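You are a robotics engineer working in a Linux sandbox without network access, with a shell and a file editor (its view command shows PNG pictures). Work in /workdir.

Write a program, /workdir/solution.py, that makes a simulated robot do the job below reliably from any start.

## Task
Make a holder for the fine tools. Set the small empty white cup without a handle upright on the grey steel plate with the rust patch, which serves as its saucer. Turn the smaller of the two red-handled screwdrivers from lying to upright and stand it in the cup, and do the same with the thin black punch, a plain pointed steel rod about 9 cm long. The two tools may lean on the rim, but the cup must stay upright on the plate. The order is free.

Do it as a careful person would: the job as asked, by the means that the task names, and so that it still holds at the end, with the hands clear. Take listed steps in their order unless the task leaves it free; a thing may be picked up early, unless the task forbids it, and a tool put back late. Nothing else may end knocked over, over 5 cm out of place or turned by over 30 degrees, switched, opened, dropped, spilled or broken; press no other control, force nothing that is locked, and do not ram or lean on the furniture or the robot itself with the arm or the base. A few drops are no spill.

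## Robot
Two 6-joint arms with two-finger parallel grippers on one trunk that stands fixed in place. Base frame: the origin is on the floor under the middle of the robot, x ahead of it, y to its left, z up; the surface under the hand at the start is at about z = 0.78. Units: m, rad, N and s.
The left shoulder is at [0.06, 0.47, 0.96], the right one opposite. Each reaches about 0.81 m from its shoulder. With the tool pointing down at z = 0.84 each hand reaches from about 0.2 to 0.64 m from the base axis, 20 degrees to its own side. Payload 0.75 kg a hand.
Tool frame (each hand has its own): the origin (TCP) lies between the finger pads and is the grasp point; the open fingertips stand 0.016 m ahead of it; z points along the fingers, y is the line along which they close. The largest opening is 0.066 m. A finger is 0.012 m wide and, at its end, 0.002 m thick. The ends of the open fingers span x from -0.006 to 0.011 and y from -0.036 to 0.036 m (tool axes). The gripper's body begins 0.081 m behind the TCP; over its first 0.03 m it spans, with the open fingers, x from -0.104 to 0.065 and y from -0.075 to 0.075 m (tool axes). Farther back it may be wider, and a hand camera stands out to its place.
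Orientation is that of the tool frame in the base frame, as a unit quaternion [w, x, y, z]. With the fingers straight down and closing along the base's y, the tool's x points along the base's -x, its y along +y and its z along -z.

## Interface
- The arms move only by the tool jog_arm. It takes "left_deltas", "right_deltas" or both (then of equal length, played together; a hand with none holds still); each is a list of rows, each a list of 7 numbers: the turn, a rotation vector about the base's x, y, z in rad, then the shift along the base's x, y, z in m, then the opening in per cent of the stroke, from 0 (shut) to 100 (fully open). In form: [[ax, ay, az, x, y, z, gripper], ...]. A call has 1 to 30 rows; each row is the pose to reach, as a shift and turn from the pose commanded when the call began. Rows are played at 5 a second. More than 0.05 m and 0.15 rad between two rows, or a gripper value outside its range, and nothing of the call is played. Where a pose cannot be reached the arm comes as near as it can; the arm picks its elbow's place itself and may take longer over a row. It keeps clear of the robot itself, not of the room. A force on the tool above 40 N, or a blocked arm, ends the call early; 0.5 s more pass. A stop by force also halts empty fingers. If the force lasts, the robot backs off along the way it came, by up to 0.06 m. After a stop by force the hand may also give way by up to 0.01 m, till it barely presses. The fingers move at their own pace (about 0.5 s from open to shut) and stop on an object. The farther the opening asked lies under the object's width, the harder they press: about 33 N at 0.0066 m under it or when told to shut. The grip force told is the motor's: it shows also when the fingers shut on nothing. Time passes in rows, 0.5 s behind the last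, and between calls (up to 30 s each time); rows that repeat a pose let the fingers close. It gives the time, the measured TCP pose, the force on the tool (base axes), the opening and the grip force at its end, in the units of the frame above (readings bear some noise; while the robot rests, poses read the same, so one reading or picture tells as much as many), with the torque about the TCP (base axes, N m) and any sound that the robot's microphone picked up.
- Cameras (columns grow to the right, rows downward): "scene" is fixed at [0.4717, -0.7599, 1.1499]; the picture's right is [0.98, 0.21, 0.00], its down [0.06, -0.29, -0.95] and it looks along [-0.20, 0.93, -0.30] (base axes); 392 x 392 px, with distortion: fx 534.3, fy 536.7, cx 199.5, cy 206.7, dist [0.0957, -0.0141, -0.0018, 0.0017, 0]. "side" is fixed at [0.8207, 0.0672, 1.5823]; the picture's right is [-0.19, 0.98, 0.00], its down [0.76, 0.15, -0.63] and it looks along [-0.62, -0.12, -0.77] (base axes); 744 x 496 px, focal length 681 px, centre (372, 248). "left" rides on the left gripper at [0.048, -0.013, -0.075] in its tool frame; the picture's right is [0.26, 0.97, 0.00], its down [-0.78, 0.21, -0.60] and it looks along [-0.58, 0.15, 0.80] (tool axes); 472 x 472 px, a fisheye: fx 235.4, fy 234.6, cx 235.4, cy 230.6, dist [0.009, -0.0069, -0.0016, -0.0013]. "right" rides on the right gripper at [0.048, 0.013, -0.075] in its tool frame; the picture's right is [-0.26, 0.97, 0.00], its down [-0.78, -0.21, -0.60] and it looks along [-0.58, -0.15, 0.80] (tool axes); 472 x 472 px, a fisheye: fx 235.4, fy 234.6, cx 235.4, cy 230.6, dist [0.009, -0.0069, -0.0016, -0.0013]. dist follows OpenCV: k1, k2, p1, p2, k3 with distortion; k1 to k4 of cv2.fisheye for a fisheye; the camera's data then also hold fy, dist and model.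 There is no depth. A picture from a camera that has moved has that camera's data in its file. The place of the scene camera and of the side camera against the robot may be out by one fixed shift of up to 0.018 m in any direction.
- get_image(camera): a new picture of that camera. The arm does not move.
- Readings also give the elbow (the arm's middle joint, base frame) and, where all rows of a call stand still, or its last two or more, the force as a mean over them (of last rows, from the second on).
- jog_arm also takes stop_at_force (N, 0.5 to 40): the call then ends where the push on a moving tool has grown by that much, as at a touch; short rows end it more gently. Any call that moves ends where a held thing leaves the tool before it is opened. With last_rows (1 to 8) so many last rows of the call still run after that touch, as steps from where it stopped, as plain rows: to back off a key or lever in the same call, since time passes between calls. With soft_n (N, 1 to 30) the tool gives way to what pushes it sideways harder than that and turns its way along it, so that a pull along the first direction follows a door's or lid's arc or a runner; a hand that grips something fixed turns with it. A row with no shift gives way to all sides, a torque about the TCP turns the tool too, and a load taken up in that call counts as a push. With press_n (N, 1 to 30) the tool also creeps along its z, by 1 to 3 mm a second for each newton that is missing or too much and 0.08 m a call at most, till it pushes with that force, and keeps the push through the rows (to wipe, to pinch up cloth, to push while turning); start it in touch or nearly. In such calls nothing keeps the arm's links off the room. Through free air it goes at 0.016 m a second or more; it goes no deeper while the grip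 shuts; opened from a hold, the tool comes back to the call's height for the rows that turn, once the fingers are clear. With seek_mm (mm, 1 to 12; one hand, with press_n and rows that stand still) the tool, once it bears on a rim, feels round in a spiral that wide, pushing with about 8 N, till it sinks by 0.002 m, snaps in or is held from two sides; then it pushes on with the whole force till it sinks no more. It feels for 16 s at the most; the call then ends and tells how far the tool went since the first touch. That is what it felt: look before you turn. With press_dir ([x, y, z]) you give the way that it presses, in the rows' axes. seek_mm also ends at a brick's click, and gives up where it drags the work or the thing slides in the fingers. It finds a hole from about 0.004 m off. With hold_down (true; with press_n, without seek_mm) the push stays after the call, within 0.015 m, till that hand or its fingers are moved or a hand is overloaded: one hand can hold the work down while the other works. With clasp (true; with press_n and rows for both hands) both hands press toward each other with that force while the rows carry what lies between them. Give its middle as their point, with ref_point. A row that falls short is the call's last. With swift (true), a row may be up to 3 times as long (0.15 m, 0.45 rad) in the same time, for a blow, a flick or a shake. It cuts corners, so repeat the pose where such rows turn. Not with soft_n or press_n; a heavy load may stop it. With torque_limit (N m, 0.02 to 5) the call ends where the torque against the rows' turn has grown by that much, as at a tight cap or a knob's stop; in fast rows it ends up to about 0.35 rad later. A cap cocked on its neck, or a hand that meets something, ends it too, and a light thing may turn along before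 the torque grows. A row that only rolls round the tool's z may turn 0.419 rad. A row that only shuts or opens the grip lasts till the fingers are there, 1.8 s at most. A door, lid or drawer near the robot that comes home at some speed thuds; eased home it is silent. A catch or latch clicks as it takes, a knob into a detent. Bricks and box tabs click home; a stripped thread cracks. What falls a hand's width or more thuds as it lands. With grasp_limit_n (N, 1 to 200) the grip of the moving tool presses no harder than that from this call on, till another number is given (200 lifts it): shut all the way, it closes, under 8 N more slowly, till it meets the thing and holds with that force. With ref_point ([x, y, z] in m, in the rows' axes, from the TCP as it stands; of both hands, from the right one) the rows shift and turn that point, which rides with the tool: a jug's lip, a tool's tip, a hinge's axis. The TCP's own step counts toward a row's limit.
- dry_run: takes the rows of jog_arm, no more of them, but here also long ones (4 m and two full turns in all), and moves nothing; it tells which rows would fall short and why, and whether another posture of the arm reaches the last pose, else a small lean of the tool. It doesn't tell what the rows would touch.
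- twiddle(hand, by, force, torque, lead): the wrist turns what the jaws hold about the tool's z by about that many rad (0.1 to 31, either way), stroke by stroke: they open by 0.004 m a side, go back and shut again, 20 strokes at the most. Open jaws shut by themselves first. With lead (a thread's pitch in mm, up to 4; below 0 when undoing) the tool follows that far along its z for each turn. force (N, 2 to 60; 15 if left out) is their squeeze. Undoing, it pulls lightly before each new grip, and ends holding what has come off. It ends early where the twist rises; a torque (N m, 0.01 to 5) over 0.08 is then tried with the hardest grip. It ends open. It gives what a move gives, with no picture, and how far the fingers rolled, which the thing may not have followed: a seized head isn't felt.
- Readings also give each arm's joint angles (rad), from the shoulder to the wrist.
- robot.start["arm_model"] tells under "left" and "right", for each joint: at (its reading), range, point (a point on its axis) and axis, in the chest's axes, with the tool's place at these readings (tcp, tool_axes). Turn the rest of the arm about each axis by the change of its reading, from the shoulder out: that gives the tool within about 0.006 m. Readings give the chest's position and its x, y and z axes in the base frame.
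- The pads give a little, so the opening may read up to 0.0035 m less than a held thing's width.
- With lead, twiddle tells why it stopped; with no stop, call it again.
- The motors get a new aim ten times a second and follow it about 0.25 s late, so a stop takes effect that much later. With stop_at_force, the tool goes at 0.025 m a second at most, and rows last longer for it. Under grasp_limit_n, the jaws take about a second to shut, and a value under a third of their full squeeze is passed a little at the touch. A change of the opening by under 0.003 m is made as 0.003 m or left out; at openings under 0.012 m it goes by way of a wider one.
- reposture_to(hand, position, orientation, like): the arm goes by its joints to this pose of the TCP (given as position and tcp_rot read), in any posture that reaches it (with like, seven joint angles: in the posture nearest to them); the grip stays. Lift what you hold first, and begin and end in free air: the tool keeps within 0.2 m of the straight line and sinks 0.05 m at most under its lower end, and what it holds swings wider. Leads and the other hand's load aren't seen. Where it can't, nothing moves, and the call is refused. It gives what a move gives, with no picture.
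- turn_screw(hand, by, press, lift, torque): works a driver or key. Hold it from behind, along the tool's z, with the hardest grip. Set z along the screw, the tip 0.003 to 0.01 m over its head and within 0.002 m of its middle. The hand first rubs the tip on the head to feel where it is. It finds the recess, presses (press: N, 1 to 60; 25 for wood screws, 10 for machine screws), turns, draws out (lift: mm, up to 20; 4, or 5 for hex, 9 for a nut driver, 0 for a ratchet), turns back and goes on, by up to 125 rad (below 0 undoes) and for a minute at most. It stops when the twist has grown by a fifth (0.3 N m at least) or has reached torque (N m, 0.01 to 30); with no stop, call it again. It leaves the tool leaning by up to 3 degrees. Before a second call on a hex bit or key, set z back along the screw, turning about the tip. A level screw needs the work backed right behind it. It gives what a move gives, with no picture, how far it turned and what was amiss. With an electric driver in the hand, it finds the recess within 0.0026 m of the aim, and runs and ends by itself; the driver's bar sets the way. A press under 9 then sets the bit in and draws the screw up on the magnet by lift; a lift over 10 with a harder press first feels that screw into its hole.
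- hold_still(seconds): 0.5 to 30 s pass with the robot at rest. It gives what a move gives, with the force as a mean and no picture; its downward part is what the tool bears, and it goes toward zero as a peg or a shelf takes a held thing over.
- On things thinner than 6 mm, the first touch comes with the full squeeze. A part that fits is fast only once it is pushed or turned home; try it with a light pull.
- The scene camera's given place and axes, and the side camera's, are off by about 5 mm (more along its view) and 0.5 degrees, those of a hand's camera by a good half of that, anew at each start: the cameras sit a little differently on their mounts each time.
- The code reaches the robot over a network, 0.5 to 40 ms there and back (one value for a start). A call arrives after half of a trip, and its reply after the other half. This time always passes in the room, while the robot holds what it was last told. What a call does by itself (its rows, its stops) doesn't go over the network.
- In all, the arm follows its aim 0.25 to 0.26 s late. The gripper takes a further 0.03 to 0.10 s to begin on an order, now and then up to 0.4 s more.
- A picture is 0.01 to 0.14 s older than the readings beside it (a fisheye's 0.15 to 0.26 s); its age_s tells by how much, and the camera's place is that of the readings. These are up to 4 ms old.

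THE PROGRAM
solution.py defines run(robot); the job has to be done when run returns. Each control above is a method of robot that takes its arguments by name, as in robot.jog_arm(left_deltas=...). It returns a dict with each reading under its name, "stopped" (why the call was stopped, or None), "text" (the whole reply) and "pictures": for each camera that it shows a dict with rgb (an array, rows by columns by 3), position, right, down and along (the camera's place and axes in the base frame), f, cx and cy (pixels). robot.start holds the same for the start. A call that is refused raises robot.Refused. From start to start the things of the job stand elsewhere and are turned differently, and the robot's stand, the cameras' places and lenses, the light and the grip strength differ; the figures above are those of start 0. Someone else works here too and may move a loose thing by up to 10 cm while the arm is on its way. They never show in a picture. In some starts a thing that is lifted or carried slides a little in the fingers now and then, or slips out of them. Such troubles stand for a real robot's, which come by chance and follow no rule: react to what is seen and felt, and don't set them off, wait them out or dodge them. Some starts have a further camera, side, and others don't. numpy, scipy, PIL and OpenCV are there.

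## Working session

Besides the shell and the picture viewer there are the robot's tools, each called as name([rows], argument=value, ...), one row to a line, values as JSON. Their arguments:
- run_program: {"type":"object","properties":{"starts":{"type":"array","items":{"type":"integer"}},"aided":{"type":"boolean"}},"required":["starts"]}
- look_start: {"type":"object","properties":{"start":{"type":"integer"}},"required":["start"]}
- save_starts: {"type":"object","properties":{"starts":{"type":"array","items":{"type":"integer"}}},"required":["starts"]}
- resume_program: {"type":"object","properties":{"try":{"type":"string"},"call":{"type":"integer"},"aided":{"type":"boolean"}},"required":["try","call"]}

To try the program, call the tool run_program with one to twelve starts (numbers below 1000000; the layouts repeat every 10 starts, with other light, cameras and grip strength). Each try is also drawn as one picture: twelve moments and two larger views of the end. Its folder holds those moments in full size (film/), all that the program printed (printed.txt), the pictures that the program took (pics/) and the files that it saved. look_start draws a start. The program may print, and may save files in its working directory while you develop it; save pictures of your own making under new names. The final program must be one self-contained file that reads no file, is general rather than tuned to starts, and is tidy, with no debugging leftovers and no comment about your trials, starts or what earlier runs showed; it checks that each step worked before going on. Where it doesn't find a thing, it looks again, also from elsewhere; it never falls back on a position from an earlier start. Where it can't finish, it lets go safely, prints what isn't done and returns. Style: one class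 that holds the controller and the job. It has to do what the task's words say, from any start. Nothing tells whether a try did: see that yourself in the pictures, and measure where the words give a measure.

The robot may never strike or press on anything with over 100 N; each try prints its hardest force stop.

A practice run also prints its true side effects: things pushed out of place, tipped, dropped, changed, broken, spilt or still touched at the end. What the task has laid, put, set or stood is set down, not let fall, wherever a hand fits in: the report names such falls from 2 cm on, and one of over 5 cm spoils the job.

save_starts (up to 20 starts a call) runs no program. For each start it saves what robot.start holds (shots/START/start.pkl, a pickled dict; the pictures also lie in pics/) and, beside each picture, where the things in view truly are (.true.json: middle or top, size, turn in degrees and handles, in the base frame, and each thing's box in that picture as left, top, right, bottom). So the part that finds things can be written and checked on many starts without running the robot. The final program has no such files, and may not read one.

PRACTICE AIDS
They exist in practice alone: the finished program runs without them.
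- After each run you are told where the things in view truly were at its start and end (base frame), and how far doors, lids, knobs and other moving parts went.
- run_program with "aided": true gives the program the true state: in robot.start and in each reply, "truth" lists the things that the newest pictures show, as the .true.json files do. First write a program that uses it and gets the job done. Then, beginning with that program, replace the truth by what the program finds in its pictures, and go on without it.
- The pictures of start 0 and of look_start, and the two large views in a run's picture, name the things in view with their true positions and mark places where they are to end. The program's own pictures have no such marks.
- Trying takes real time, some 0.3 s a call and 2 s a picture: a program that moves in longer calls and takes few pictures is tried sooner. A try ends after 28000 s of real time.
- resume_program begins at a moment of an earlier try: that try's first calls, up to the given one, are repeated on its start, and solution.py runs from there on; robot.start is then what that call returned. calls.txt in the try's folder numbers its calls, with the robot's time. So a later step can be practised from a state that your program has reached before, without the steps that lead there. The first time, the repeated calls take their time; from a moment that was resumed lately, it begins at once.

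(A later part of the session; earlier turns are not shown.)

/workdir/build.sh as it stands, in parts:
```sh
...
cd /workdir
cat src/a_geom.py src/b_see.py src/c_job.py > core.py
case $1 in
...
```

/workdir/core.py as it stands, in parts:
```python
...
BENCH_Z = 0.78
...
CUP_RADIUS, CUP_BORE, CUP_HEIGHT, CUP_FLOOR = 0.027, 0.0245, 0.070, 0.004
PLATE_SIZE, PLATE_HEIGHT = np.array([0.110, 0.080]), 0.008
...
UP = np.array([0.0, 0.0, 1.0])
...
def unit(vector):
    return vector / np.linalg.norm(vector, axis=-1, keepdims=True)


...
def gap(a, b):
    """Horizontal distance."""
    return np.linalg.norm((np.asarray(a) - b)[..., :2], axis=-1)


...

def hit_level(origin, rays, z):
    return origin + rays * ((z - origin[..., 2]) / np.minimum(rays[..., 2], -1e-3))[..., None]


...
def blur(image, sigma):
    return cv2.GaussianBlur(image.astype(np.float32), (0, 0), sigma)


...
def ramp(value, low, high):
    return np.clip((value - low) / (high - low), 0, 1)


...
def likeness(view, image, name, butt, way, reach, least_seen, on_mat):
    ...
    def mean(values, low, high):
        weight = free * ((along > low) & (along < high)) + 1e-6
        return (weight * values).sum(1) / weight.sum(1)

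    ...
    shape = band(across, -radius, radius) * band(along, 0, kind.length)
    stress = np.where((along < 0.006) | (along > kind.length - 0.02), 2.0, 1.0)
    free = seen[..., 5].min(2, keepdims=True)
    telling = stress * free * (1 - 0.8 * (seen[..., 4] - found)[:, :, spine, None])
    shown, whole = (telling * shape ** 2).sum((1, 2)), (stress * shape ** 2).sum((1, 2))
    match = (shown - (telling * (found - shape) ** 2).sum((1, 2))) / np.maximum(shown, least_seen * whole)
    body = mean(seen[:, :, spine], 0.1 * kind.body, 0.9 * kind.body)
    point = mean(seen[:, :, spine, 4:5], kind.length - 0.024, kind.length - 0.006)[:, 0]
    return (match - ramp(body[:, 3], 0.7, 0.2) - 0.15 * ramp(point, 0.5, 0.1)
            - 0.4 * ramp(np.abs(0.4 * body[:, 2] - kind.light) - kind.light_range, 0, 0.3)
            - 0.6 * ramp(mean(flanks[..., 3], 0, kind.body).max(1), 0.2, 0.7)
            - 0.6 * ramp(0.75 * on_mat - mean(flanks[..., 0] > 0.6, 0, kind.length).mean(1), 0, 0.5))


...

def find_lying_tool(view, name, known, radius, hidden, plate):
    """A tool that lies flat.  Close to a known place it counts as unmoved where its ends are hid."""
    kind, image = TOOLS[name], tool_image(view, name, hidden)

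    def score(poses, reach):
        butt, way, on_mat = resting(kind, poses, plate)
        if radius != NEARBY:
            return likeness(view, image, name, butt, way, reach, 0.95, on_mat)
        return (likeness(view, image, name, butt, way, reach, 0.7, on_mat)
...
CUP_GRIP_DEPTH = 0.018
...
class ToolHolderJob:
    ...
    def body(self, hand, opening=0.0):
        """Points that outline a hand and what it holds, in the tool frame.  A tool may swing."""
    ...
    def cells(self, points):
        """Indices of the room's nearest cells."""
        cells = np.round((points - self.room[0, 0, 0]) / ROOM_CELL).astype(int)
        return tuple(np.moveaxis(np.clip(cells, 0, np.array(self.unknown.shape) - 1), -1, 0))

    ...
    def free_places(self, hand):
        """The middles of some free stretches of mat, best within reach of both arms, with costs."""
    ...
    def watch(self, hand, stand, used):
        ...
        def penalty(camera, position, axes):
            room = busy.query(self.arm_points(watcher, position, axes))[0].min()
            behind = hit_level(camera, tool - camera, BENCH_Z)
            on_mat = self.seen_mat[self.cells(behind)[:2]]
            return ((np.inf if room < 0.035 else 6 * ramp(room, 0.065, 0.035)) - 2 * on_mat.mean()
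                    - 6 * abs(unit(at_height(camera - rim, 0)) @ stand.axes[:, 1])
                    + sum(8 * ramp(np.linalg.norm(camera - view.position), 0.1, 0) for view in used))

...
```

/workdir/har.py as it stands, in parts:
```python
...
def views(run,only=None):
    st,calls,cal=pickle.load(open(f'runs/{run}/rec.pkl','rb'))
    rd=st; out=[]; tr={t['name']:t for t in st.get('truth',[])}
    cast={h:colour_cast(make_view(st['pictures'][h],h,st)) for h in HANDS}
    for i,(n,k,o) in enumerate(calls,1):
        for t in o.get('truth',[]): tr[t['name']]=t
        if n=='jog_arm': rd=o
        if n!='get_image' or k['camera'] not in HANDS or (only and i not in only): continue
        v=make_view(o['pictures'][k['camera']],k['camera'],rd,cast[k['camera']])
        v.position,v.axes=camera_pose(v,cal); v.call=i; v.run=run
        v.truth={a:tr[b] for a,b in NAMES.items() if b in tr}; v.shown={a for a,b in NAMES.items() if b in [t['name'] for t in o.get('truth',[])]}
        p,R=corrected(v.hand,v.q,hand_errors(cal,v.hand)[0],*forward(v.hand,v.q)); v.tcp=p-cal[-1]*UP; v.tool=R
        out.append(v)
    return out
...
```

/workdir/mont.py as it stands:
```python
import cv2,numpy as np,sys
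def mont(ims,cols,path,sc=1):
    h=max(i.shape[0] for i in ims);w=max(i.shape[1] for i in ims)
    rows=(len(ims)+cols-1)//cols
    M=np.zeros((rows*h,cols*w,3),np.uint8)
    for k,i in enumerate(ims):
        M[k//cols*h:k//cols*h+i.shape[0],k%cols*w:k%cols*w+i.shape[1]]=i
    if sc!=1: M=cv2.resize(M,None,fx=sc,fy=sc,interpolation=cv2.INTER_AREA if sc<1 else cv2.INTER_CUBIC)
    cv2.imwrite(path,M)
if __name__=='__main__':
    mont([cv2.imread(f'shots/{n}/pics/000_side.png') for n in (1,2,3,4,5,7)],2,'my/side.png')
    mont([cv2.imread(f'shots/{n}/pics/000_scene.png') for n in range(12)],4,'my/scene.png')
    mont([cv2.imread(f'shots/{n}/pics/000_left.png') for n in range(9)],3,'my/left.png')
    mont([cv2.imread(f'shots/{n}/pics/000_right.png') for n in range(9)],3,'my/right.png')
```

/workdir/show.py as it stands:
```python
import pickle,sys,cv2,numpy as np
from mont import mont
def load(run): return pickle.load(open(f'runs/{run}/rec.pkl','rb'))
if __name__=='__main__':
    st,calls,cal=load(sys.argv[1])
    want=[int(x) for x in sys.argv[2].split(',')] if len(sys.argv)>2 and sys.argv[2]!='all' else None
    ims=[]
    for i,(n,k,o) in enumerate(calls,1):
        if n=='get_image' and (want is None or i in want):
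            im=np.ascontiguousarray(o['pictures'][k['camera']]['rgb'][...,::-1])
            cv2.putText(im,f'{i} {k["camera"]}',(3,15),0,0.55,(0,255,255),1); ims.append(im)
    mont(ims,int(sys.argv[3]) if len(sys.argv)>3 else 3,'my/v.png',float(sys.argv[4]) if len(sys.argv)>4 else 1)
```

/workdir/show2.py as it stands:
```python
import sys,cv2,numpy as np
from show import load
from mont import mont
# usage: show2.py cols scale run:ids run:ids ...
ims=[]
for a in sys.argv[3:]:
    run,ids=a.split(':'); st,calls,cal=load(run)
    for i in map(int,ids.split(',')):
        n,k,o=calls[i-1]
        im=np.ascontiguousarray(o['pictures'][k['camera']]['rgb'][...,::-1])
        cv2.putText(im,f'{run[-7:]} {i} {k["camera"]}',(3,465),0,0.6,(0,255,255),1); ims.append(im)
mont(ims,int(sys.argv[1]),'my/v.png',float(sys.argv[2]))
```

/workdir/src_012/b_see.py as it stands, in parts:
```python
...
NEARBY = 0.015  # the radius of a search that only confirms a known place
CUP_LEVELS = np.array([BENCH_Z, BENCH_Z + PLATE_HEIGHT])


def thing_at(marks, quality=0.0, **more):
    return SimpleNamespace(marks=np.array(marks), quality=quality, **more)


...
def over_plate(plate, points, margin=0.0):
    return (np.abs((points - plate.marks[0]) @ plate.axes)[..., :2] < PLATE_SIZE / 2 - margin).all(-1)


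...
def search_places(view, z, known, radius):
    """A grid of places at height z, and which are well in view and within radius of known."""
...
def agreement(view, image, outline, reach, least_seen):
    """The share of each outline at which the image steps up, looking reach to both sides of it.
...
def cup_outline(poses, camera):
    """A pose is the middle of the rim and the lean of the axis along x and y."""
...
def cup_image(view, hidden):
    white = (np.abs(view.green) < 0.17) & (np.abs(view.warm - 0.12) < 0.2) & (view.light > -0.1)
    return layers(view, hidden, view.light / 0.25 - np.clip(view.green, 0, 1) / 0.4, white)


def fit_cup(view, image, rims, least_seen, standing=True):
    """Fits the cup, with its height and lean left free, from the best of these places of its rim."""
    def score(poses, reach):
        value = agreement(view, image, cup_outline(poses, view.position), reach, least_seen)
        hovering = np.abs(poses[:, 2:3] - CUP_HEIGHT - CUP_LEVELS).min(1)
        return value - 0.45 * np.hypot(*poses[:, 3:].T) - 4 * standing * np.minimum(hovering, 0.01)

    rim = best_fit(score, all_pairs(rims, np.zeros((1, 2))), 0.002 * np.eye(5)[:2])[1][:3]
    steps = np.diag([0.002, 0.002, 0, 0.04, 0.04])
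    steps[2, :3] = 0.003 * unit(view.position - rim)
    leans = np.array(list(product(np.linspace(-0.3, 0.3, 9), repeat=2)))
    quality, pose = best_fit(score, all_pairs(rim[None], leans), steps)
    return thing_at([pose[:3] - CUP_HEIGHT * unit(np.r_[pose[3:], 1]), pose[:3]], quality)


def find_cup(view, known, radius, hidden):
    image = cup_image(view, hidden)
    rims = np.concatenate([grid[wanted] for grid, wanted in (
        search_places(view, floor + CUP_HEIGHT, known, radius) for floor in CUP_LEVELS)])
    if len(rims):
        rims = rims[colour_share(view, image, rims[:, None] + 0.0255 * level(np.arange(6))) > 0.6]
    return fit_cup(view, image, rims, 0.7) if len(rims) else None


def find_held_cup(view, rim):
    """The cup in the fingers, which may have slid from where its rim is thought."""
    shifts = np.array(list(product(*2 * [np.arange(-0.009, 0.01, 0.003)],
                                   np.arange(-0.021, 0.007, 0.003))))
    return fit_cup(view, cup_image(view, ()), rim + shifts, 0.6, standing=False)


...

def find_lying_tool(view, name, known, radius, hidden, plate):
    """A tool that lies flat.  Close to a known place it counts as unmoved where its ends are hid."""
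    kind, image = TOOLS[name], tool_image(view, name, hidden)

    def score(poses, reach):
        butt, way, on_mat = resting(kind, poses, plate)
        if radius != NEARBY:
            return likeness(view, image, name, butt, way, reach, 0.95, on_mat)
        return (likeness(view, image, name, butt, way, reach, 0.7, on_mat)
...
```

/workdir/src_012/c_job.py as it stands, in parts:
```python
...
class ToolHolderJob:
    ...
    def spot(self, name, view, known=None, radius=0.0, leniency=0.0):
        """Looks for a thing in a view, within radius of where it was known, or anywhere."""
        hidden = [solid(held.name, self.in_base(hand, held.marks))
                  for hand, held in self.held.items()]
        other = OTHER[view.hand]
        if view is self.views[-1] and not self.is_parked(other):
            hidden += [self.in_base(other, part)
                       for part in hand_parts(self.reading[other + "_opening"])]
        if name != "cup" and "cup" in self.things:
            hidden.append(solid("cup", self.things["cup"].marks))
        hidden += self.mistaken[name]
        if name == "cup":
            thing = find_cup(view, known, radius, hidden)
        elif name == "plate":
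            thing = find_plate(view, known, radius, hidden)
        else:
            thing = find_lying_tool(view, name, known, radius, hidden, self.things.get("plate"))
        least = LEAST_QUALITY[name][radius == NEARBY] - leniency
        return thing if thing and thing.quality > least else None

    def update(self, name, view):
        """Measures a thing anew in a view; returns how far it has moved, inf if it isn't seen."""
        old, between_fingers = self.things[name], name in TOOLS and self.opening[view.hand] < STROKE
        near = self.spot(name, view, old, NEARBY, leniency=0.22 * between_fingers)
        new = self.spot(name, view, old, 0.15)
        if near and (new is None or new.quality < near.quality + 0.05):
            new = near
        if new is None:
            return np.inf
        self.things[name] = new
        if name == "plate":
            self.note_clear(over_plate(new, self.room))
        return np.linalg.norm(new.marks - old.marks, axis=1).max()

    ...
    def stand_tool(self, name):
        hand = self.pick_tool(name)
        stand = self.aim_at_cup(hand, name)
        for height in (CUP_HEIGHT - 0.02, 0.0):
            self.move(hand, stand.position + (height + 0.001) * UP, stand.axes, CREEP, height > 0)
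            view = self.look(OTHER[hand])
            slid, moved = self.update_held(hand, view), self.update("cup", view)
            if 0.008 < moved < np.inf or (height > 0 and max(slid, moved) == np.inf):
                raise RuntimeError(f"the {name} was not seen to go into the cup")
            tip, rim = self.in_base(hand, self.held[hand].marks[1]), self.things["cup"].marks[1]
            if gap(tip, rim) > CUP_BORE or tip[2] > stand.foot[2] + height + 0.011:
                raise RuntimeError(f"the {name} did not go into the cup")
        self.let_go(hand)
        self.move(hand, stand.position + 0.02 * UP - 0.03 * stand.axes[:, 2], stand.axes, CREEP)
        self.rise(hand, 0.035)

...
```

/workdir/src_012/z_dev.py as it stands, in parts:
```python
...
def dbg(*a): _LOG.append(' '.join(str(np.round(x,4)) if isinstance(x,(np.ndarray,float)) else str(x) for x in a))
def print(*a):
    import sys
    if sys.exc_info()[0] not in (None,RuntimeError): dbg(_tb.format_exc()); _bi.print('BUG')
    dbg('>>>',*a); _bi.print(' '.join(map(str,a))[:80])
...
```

View /workdir/runs/013_start104/film.png

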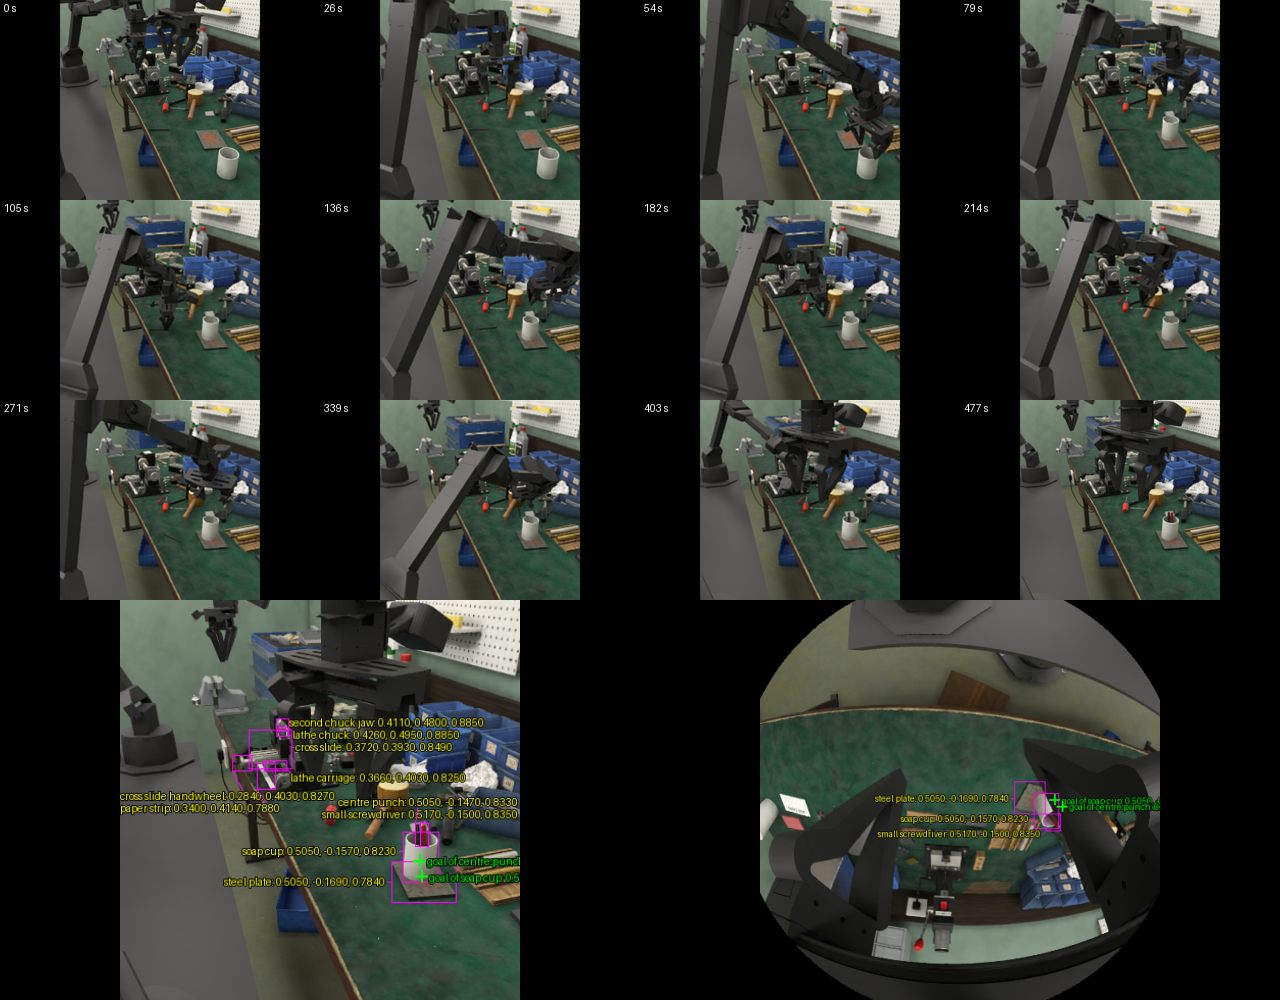

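```bash
cd /workdir; grep -A2 "^\(41\|44\|47\|49\|60\|81\|83\|85\|88\|91\) look" runs/013_start104/dbg.txt | grep -v "^--" | sed 's/find_lying_tool//; s/, 0.7835//g' | cut -c1-110; python3 show2.py 4 0.8 013_start104:41,44,47,60,83,85,88,91
```

```text
41 look ('right',) ties 69 dz -2.8 op 0.0658
       ['punch', 0.015] (0.92, [[0.3871, -0.0563], [0.3054, -0.0296]])
       ['punch', 0.15] (0.93, [[0.3891, -0.0568], [0.3073, -0.0303]])
44 look ('right',) ties 72 dz -2.8 op 0.0206
       ['punch', 0.015] (0.73, [[0.3867, -0.0576], [0.3058, -0.0282]])
       ['punch', 0.15] (0.81, [[0.3783, -0.0534], [0.2963, -0.0273]])
47 look ('right',) ties 75 dz -2.9 op 0.0658
       ['punch', 0.015] (0.81, [[0.3868, -0.0563], [0.3052, -0.0292]])
       ['punch', 0.15] (0.94, [[0.3886, -0.0568], [0.3069, -0.0298]])
49 look ('right',) ties 78 dz -2.9 op 0.0658
       ['punch', 0.015] (0.9, [[0.3889, -0.0572], [0.3073, -0.0299]])
       ['punch', 0.15] (0.92, [[0.3892, -0.0574], [0.3077, -0.0299]])
60 look ('right',) ties 84 dz -3.1 op 0.0055
       ['punch', 0.015] (0.8, [[0.3883, -0.0505], [0.306, -0.0256]])
       ['punch', 0.15] (0.78, [[0.3044, -0.0253], [0.3867, -0.0504]])
81 look ('right',) ties 105 dz -2.4 op 0.0661
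       ['punch', 0.015] (0.94, [[0.4225, -0.0518], [0.3375, -0.0392]])
       ['punch', 0.15] (0.95, [[0.422, -0.0519], [0.337, -0.0391]])
83 look ('right',) ties 108 dz -2.3 op 0.0661
       ['punch', 0.015] (0.65, [[0.4268, -0.0531], [0.342, -0.0388]])
       ['punch', 0.15] (0.96, [[0.4383, -0.0547], [0.3534, -0.0411]])
85 look ('right',) ties 111 dz -2.3 op 0.0661
       ['punch', 0.015] (-1.1, [[0.4382, -0.0409], [0.3522, -0.0423]])
       ['punch', 0.15] (0.91, [[0.4306, -0.0527], [0.5156, -0.0659]])
88 look ('right',) ties 114 dz -1.9 op 0.0661
       ['punch', 0.015] (0.88, [[0.4305, -0.0531], [0.5154, -0.0673]])
       ['punch', 0.15] (0.95, [[0.5124, -0.0662], [0.4274, -0.0532]])
91 look ('right',) ties 117 dz -1.9 op 0.0661
       ['punch', 0.015] (0.92, [[0.5128, -0.0657], [0.4279, -0.0524]])
       ['punch', 0.15] (0.92, [[0.513, -0.0656], [0.428, -0.0524]])
```

View /workdir/my/v.png

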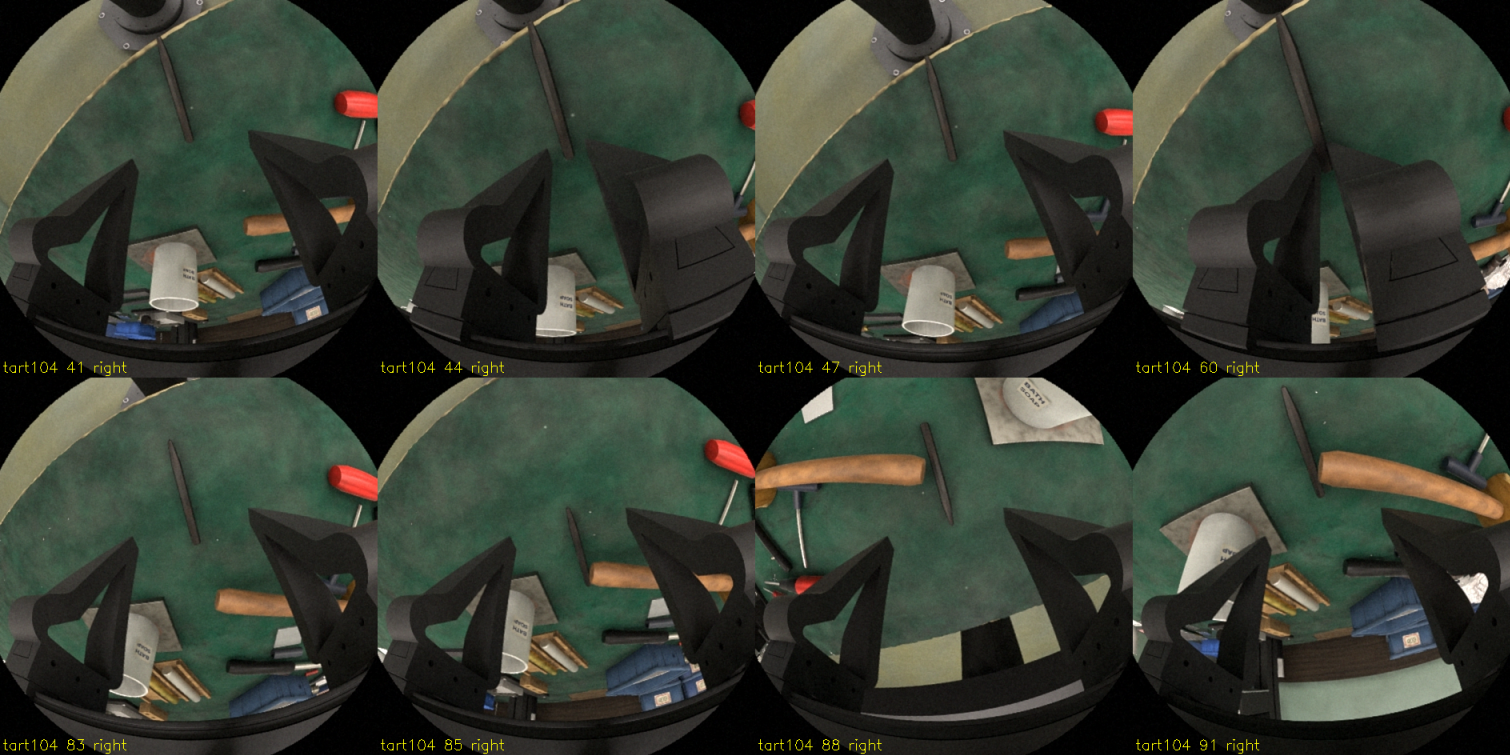

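```bash
cd /workdir; cat > t36.py <<'E'
# cup fits on recorded views: level errors
from har import *
import sys,re
bad=0;n=0;dz=[]
for run in sys.argv[1:]:
    L=open(f'runs/{run}/dbg.txt').read().split('\n'); want={}; plate=None; last=None
    for i,l in enumerate(L):
        m=re.match(r"\s+find_plate \[0.015\] \(([-\d.]+), (.*)\)",l)
        if m and float(m[1])>0.6: plate=np.array(eval(m[2]))
        m=re.match(r"(\d+) update cup",l)
        if m:
            f=re.match(r"\s+find_cup \[0.15\] \(([-\d.]+), (.*)\)",L[i-1])
            if f:
                if last is not None and plate is not None and last[0,2]>0.784: want[int(m[1])]=(last,plate,float(f[1]),np.array(eval(f[2])))
                if float(f[1])>0.65: last=np.array(eval(f[2]))
    for v in views(run,set(want)):
        last,plate,q,old=want[v.call]
        if q>0.8: continue
        r=find_cup(v,thing_at(last),NEARBY,[],thing_at(plate,axes=np.eye(3)))
        print(run[-8:],v.call,'old',q,round(old[0,2],4),round(1000*gap(old[1],last[1]),1),'new',round(r.quality,2),round(r.marks[0,2],4),round(1000*gap(r.marks[1],last[1]),1))
E
python3 - <<'E'
p='src/b_see.py'; s=open(p).read()
s=s.replace('''def fit_cup(view, image, rims, least_seen, standing=True):
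    """Fits the cup, with its height and lean left free, from the best of these places of its rim."""
    def score(poses, reach):
        value = agreement(view, image, cup_outline(poses, view.position), reach, least_seen)
        hovering = np.abs(poses[:, 2:3] - CUP_HEIGHT - CUP_LEVELS).min(1)
        return value - 0.45 * np.hypot(*poses[:, 3:].T) - 4 * standing * np.minimum(hovering, 0.01)
''','''def fit_cup(view, image, rims, least_seen, oddness=lambda rims: 0):
    """Fits the cup, its height and lean left free, from the best of these places of its rim."""
    def score(poses, reach):
        return (agreement(view, image, cup_outline(poses, view.position), reach, least_seen)
                - 0.45 * np.hypot(*poses[:, 3:].T) - oddness(poses[:, :3]))
''')
s=s.replace('''def find_cup(view, known, radius, hidden):
    image = cup_image(view, hidden)
    rims = np.concatenate([grid[wanted] for grid, wanted in (
        search_places(view, floor + CUP_HEIGHT, known, radius) for floor in CUP_LEVELS)])
''','''def find_cup(view, known, radius, hidden, plate):
    """The cup, standing on the bench or on the plate."""
    def oddness(rims):
        floor = BENCH_Z + (0 if plate is None else PLATE_HEIGHT * over_plate(plate, rims))
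        return 5 * np.minimum(np.abs(rims[:, 2] - CUP_HEIGHT - floor), 0.01)

    image = cup_image(view, hidden)
    rims = np.concatenate([grid[wanted] for grid, wanted in (
        search_places(view, BENCH_Z + floor + CUP_HEIGHT, known, radius)
        for floor in (0, PLATE_HEIGHT))])
''')
s=s.replace("return fit_cup(view, image, rims, 0.7) if","return fit_cup(view, image, rims, 0.7, oddness) if")
s=s.replace("rim + shifts, 0.6, standing=False)","rim + shifts, 0.6)")
s=s.replace("CUP_LEVELS = np.array([BENCH_Z, BENCH_Z + PLATE_HEIGHT])\n","")
open(p,'w').write(s)
p='src/c_job.py'; s=open(p).read()
s=s.replace('''        if name == "cup":
            thing = find_cup(view, known, radius, hidden)
''','''        plate = self.things.get("plate")
        if name == "cup":
            thing = find_cup(view, known, radius, hidden, plate)
''').replace('''radius, hidden, self.things.get("plate"))''','''radius, hidden, plate)''')
s=s.replace('''new.quality < near.quality + 0.05):''','''new.quality < near.quality + 0.05 + 0.1 * between_fingers):''')
s=s.replace('''            if 0.008 < moved < np.inf or (height > 0 and max(slid, moved) == np.inf):''','''            if height > 0 and (moved > 0.008 or slid == np.inf):''')
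open(p,'w').write(s)
E
./build.sh dev; python3 t36.py 013_start100 013_start101 013_start102 013_start103 013_start104 013_start109 | head -50
```

```text
start100 79 old 0.7 0.7869 1.6 new 0.7 0.7868 1.3
start100 99 old 0.78 0.788 0.5 new 0.77 0.788 0.6
start100 101 old 0.74 0.788 0.0 new 0.73 0.788 0.3
start100 103 old 0.6 0.7806 6.4 new 0.57 0.788 0.4
start101 63 old 0.64 0.7877 0.4 new 0.64 0.788 1.3
start101 118 old 0.79 0.788 0.4 new 0.79 0.788 0.5
start101 122 old 0.74 0.788 0.6 new 0.69 0.788 0.3
start102 62 old 0.8 0.788 3.1 new 0.76 0.788 2.4
start102 64 old 0.79 0.7878 0.3 new 0.75 0.788 0.9
start102 66 old 0.8 0.788 0.7 new 0.64 0.788 0.4
start102 106 old 0.79 0.788 0.5 new 0.67 0.7881 0.4
start103 75 old 0.72 0.788 1.4 new 0.62 0.7884 1.5
start103 113 old 0.66 0.7873 1.4 new 0.66 0.7878 0.8
start103 138 old 0.8 0.788 0.2 new 0.77 0.788 0.2
start103 140 old 0.72 0.7894 0.9 new 0.63 0.7892 0.9
start103 153 old 0.67 0.788 0.9 new 0.67 0.7881 0.6
start103 156 old 0.77 0.7897 3.2 new 0.77 0.7895 3.2
start104 71 old 0.75 0.7869 0.5 new 0.75 0.7865 0.7
start104 136 old 0.73 0.787 1.1 new 0.73 0.7869 1.2
```

```bash
cd /workdir; awk 'length>100{print FILENAME":"FNR": "$0}' src/a_geom.py src/b_see.py src/c_job.py; cat > lint.py <<'E'
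import ast,re,collections
src=open('core.py').read(); t=ast.parse(src)
words=collections.Counter(re.findall(r'\w+',src))
for n in ast.walk(t):
    if isinstance(n,ast.FunctionDef):
        if words[n.name]<2 and n.name!='__init__': print('unused def',n.name)
        st={x.id for x in ast.walk(n) if isinstance(x,ast.Name) and isinstance(x.ctx,ast.Store)}|{a.arg for a in n.args.args}
        ld={x.id for x in ast.walk(n) if isinstance(x,ast.Name) and isinstance(x.ctx,ast.Load)}
        for v in st-ld-{'_','self'}: print('unused var',n.name,v)
    if isinstance(n,ast.Attribute) and isinstance(n.ctx,ast.Store) and words[n.attr]<2: print('unused attr',n.attr)
    if isinstance(n,ast.keyword) and n.arg and words[n.arg]<2: print('kw once',n.arg)
for n in t.body:
    if isinstance(n,ast.Assign):
        for x in ast.walk(n.targets[0]):
            if isinstance(x,ast.Name) and words[x.id]<2: print('unused const',x.id)
    if isinstance(n,(ast.Import,ast.ImportFrom)):
        for a in n.names:
            if words[a.asname or a.name]<2: print('unused import',a.name)
import builtins
top={x.id for n in t.body if isinstance(n,ast.Assign) for x in ast.walk(n.targets[0]) if isinstance(x,ast.Name)}|{n.name for n in t.body if isinstance(n,(ast.FunctionDef,ast.ClassDef))}|{a.asname or a.name for n in t.body if isinstance(n,(ast.Import,ast.ImportFrom)) for a in n.names}|set(dir(builtins))
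def chk(f):
    st={x.id for x in ast.walk(f) if isinstance(x,ast.Name) and isinstance(x.ctx,ast.Store)}|{x.arg for x in ast.walk(f) if isinstance(x,ast.arg)}|{x.name for x in ast.walk(f) if isinstance(x,(ast.FunctionDef,ast.ExceptHandler))}
    for x in ast.walk(f):
        if isinstance(x,ast.Name) and isinstance(x.ctx,ast.Load) and x.id not in st|top: print('undefined',f.name,x.id)
for n in t.body:
    if isinstance(n,ast.FunctionDef): chk(n)
    if isinstance(n,ast.ClassDef):
        for f in n.body:
            if isinstance(f,ast.FunctionDef): chk(f)
E
python3 lint.py; grep -n "view.rgb\|\.opening\b" src/a_geom.py src/b_see.py
```

```text
src/b_see.py:29:     return (np.abs((points - plate.marks[0]) @ plate.axes)[..., :2] < PLATE_SIZE / 2 - margin).all(-1)
src/b_see.py:242:     match = (shown - (telling * (found - shape) ** 2).sum((1, 2))) / np.maximum(shown, least_seen * whole)
src/b_see.py:248:             - 0.6 * ramp(0.75 * on_mat - mean(flanks[..., 0] > 0.6, 0, kind.length).mean(1), 0, 0.5))
src/b_see.py:285:     """A tool that lies flat.  Close to a known place it counts as unmoved where its ends are hid."""
src/b_see.py:377:     """A tool that stands tip down on the floor of the cup; a sighting is a view and the cup in it."""
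src/c_job.py:416:             return sum(10 * ramp(np.linalg.norm(unit(camera - target) - unit(view.position - target)),
src/c_job.py:549:         position, target = rim - CUP_GRIP_DEPTH * upright[:, 2], seat + (CUP_HEIGHT - CUP_GRIP_DEPTH) * UP
src/c_job.py:777:         for (cost, place), heading in product(self.free_places(hand), np.radians(range(0, 360, 15))):
src/c_job.py:816:                     + sum(8 * ramp(np.linalg.norm(camera - view.position), 0.1, 0) for view in used))
unused def to_rays
kw once indexing
kw once x_scale
kw once max_nfev
kw once like
kw once orientation
kw once initial
kw once ransacReprojThreshold
kw once mode
src/a_geom.py:273:    view.rgb = np.asarray(picture["rgb"])
src/a_geom.py:274:    logs = np.log(blur(view.rgb, 0.7) + 4)
src/a_geom.py:282:    fingers = [tcp + finger_points(view.opening, side) @ axes.T for side in (1, -1)]
```

```bash
cd /workdir; python3 - <<'E'
def sub(p,pairs):
    s=open(p).read()
    for a,b in pairs:
        assert s.count(a)==1,(p,a,s.count(a))
        s=s.replace(a,b)
    open(p,'w').write(s)
s=open('src/a_geom.py').read(); a=s.index('def to_rays'); b=s.index('def hit_level'); tr=s[a:b]
sub('src/a_geom.py',[(tr,''),('''    view.rgb = np.asarray(picture["rgb"])
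    logs = np.log(blur(view.rgb, 0.7) + 4)''','''    logs = np.log(blur(np.asarray(picture["rgb"]), 0.7) + 4)''')])
sub('har.py',[("v.call=i;","v.rgb=o['pictures'][k['camera']]['rgb']; v.call=i;")])
sub('src/b_see.py',[
('''    return (np.abs((points - plate.marks[0]) @ plate.axes)[..., :2] < PLATE_SIZE / 2 - margin).all(-1)''',
'''    local = (points - plate.marks[0]) @ plate.axes
    return (np.abs(local[..., :2]) < PLATE_SIZE / 2 - margin).all(-1)'''),
('''    match = (shown - (telling * (found - shape) ** 2).sum((1, 2))) / np.maximum(shown, least_seen * whole)
''','''    misfit = (telling * (found - shape) ** 2).sum((1, 2))
'''),
('''    return (match - ramp(body[:, 3], 0.7, 0.2) - 0.15 * ramp(point, 0.5, 0.1)
''','''    mat_beside = mean(flanks[..., 0] > 0.6, 0, kind.length).mean(1)
    return ((shown - misfit) / np.maximum(shown, least_seen * whole)
            - ramp(body[:, 3], 0.7, 0.2) - 0.15 * ramp(point, 0.5, 0.1)
'''),
('''ramp(0.75 * on_mat - mean(flanks[..., 0] > 0.6, 0, kind.length).mean(1), 0, 0.5))''','''ramp(0.75 * on_mat - mat_beside, 0, 0.5))'''),
('''A tool that lies flat.  Close to a known place it counts as unmoved where its ends are hid.''','''A tool that lies flat.  Near a known place it counts as unmoved if its ends are hidden.'''),
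('''A tool that stands tip down on the floor of the cup; a sighting is a view and the cup in it.''','''A tool that stands tip down in the cup.  A sighting is a view and the cup as it shows it.'''),
])
sub('src/c_job.py',[
('''            return sum(10 * ramp(np.linalg.norm(unit(camera - target) - unit(view.position - target)),
                                 0.025 * max(tilts[0], 20), 0) for view in used)
''','''            apart = [unit(camera - target) - unit(view.position - target) for view in used]
            return sum(10 * ramp(np.linalg.norm(by), 0.025 * max(tilts[0], 20), 0) for by in apart)
'''),
('''        position, target = rim - CUP_GRIP_DEPTH * upright[:, 2], seat + (CUP_HEIGHT - CUP_GRIP_DEPTH) * UP
        plans = []
''','''        position = rim - CUP_GRIP_DEPTH * upright[:, 2]
        target, plans = seat + (CUP_HEIGHT - CUP_GRIP_DEPTH) * UP, []
'''),
('''        for (cost, place), heading in product(self.free_places(hand), np.radians(range(0, 360, 15))):
''','''        headings = np.radians(range(0, 360, 15))
        for (cost, place), heading in product(self.free_places(hand), headings):
'''),
('''            on_mat = self.seen_mat[self.cells(behind)[:2]]
''','''            on_mat = self.seen_mat[self.cells(behind)[:2]]
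            apart = [np.linalg.norm(camera - view.position) for view in used]
'''),
('''+ sum(8 * ramp(np.linalg.norm(camera - view.position), 0.1, 0) for view in used))''','''+ sum(8 * ramp(distance, 0.1, 0) for distance in apart))'''),
])
E
./build.sh dev; python3 lint.py | grep -v "kw once"; awk 'length>100{print FILENAME":"FNR": "$0}' core.py; cp -r src src_014
```

```text
(no output)
```

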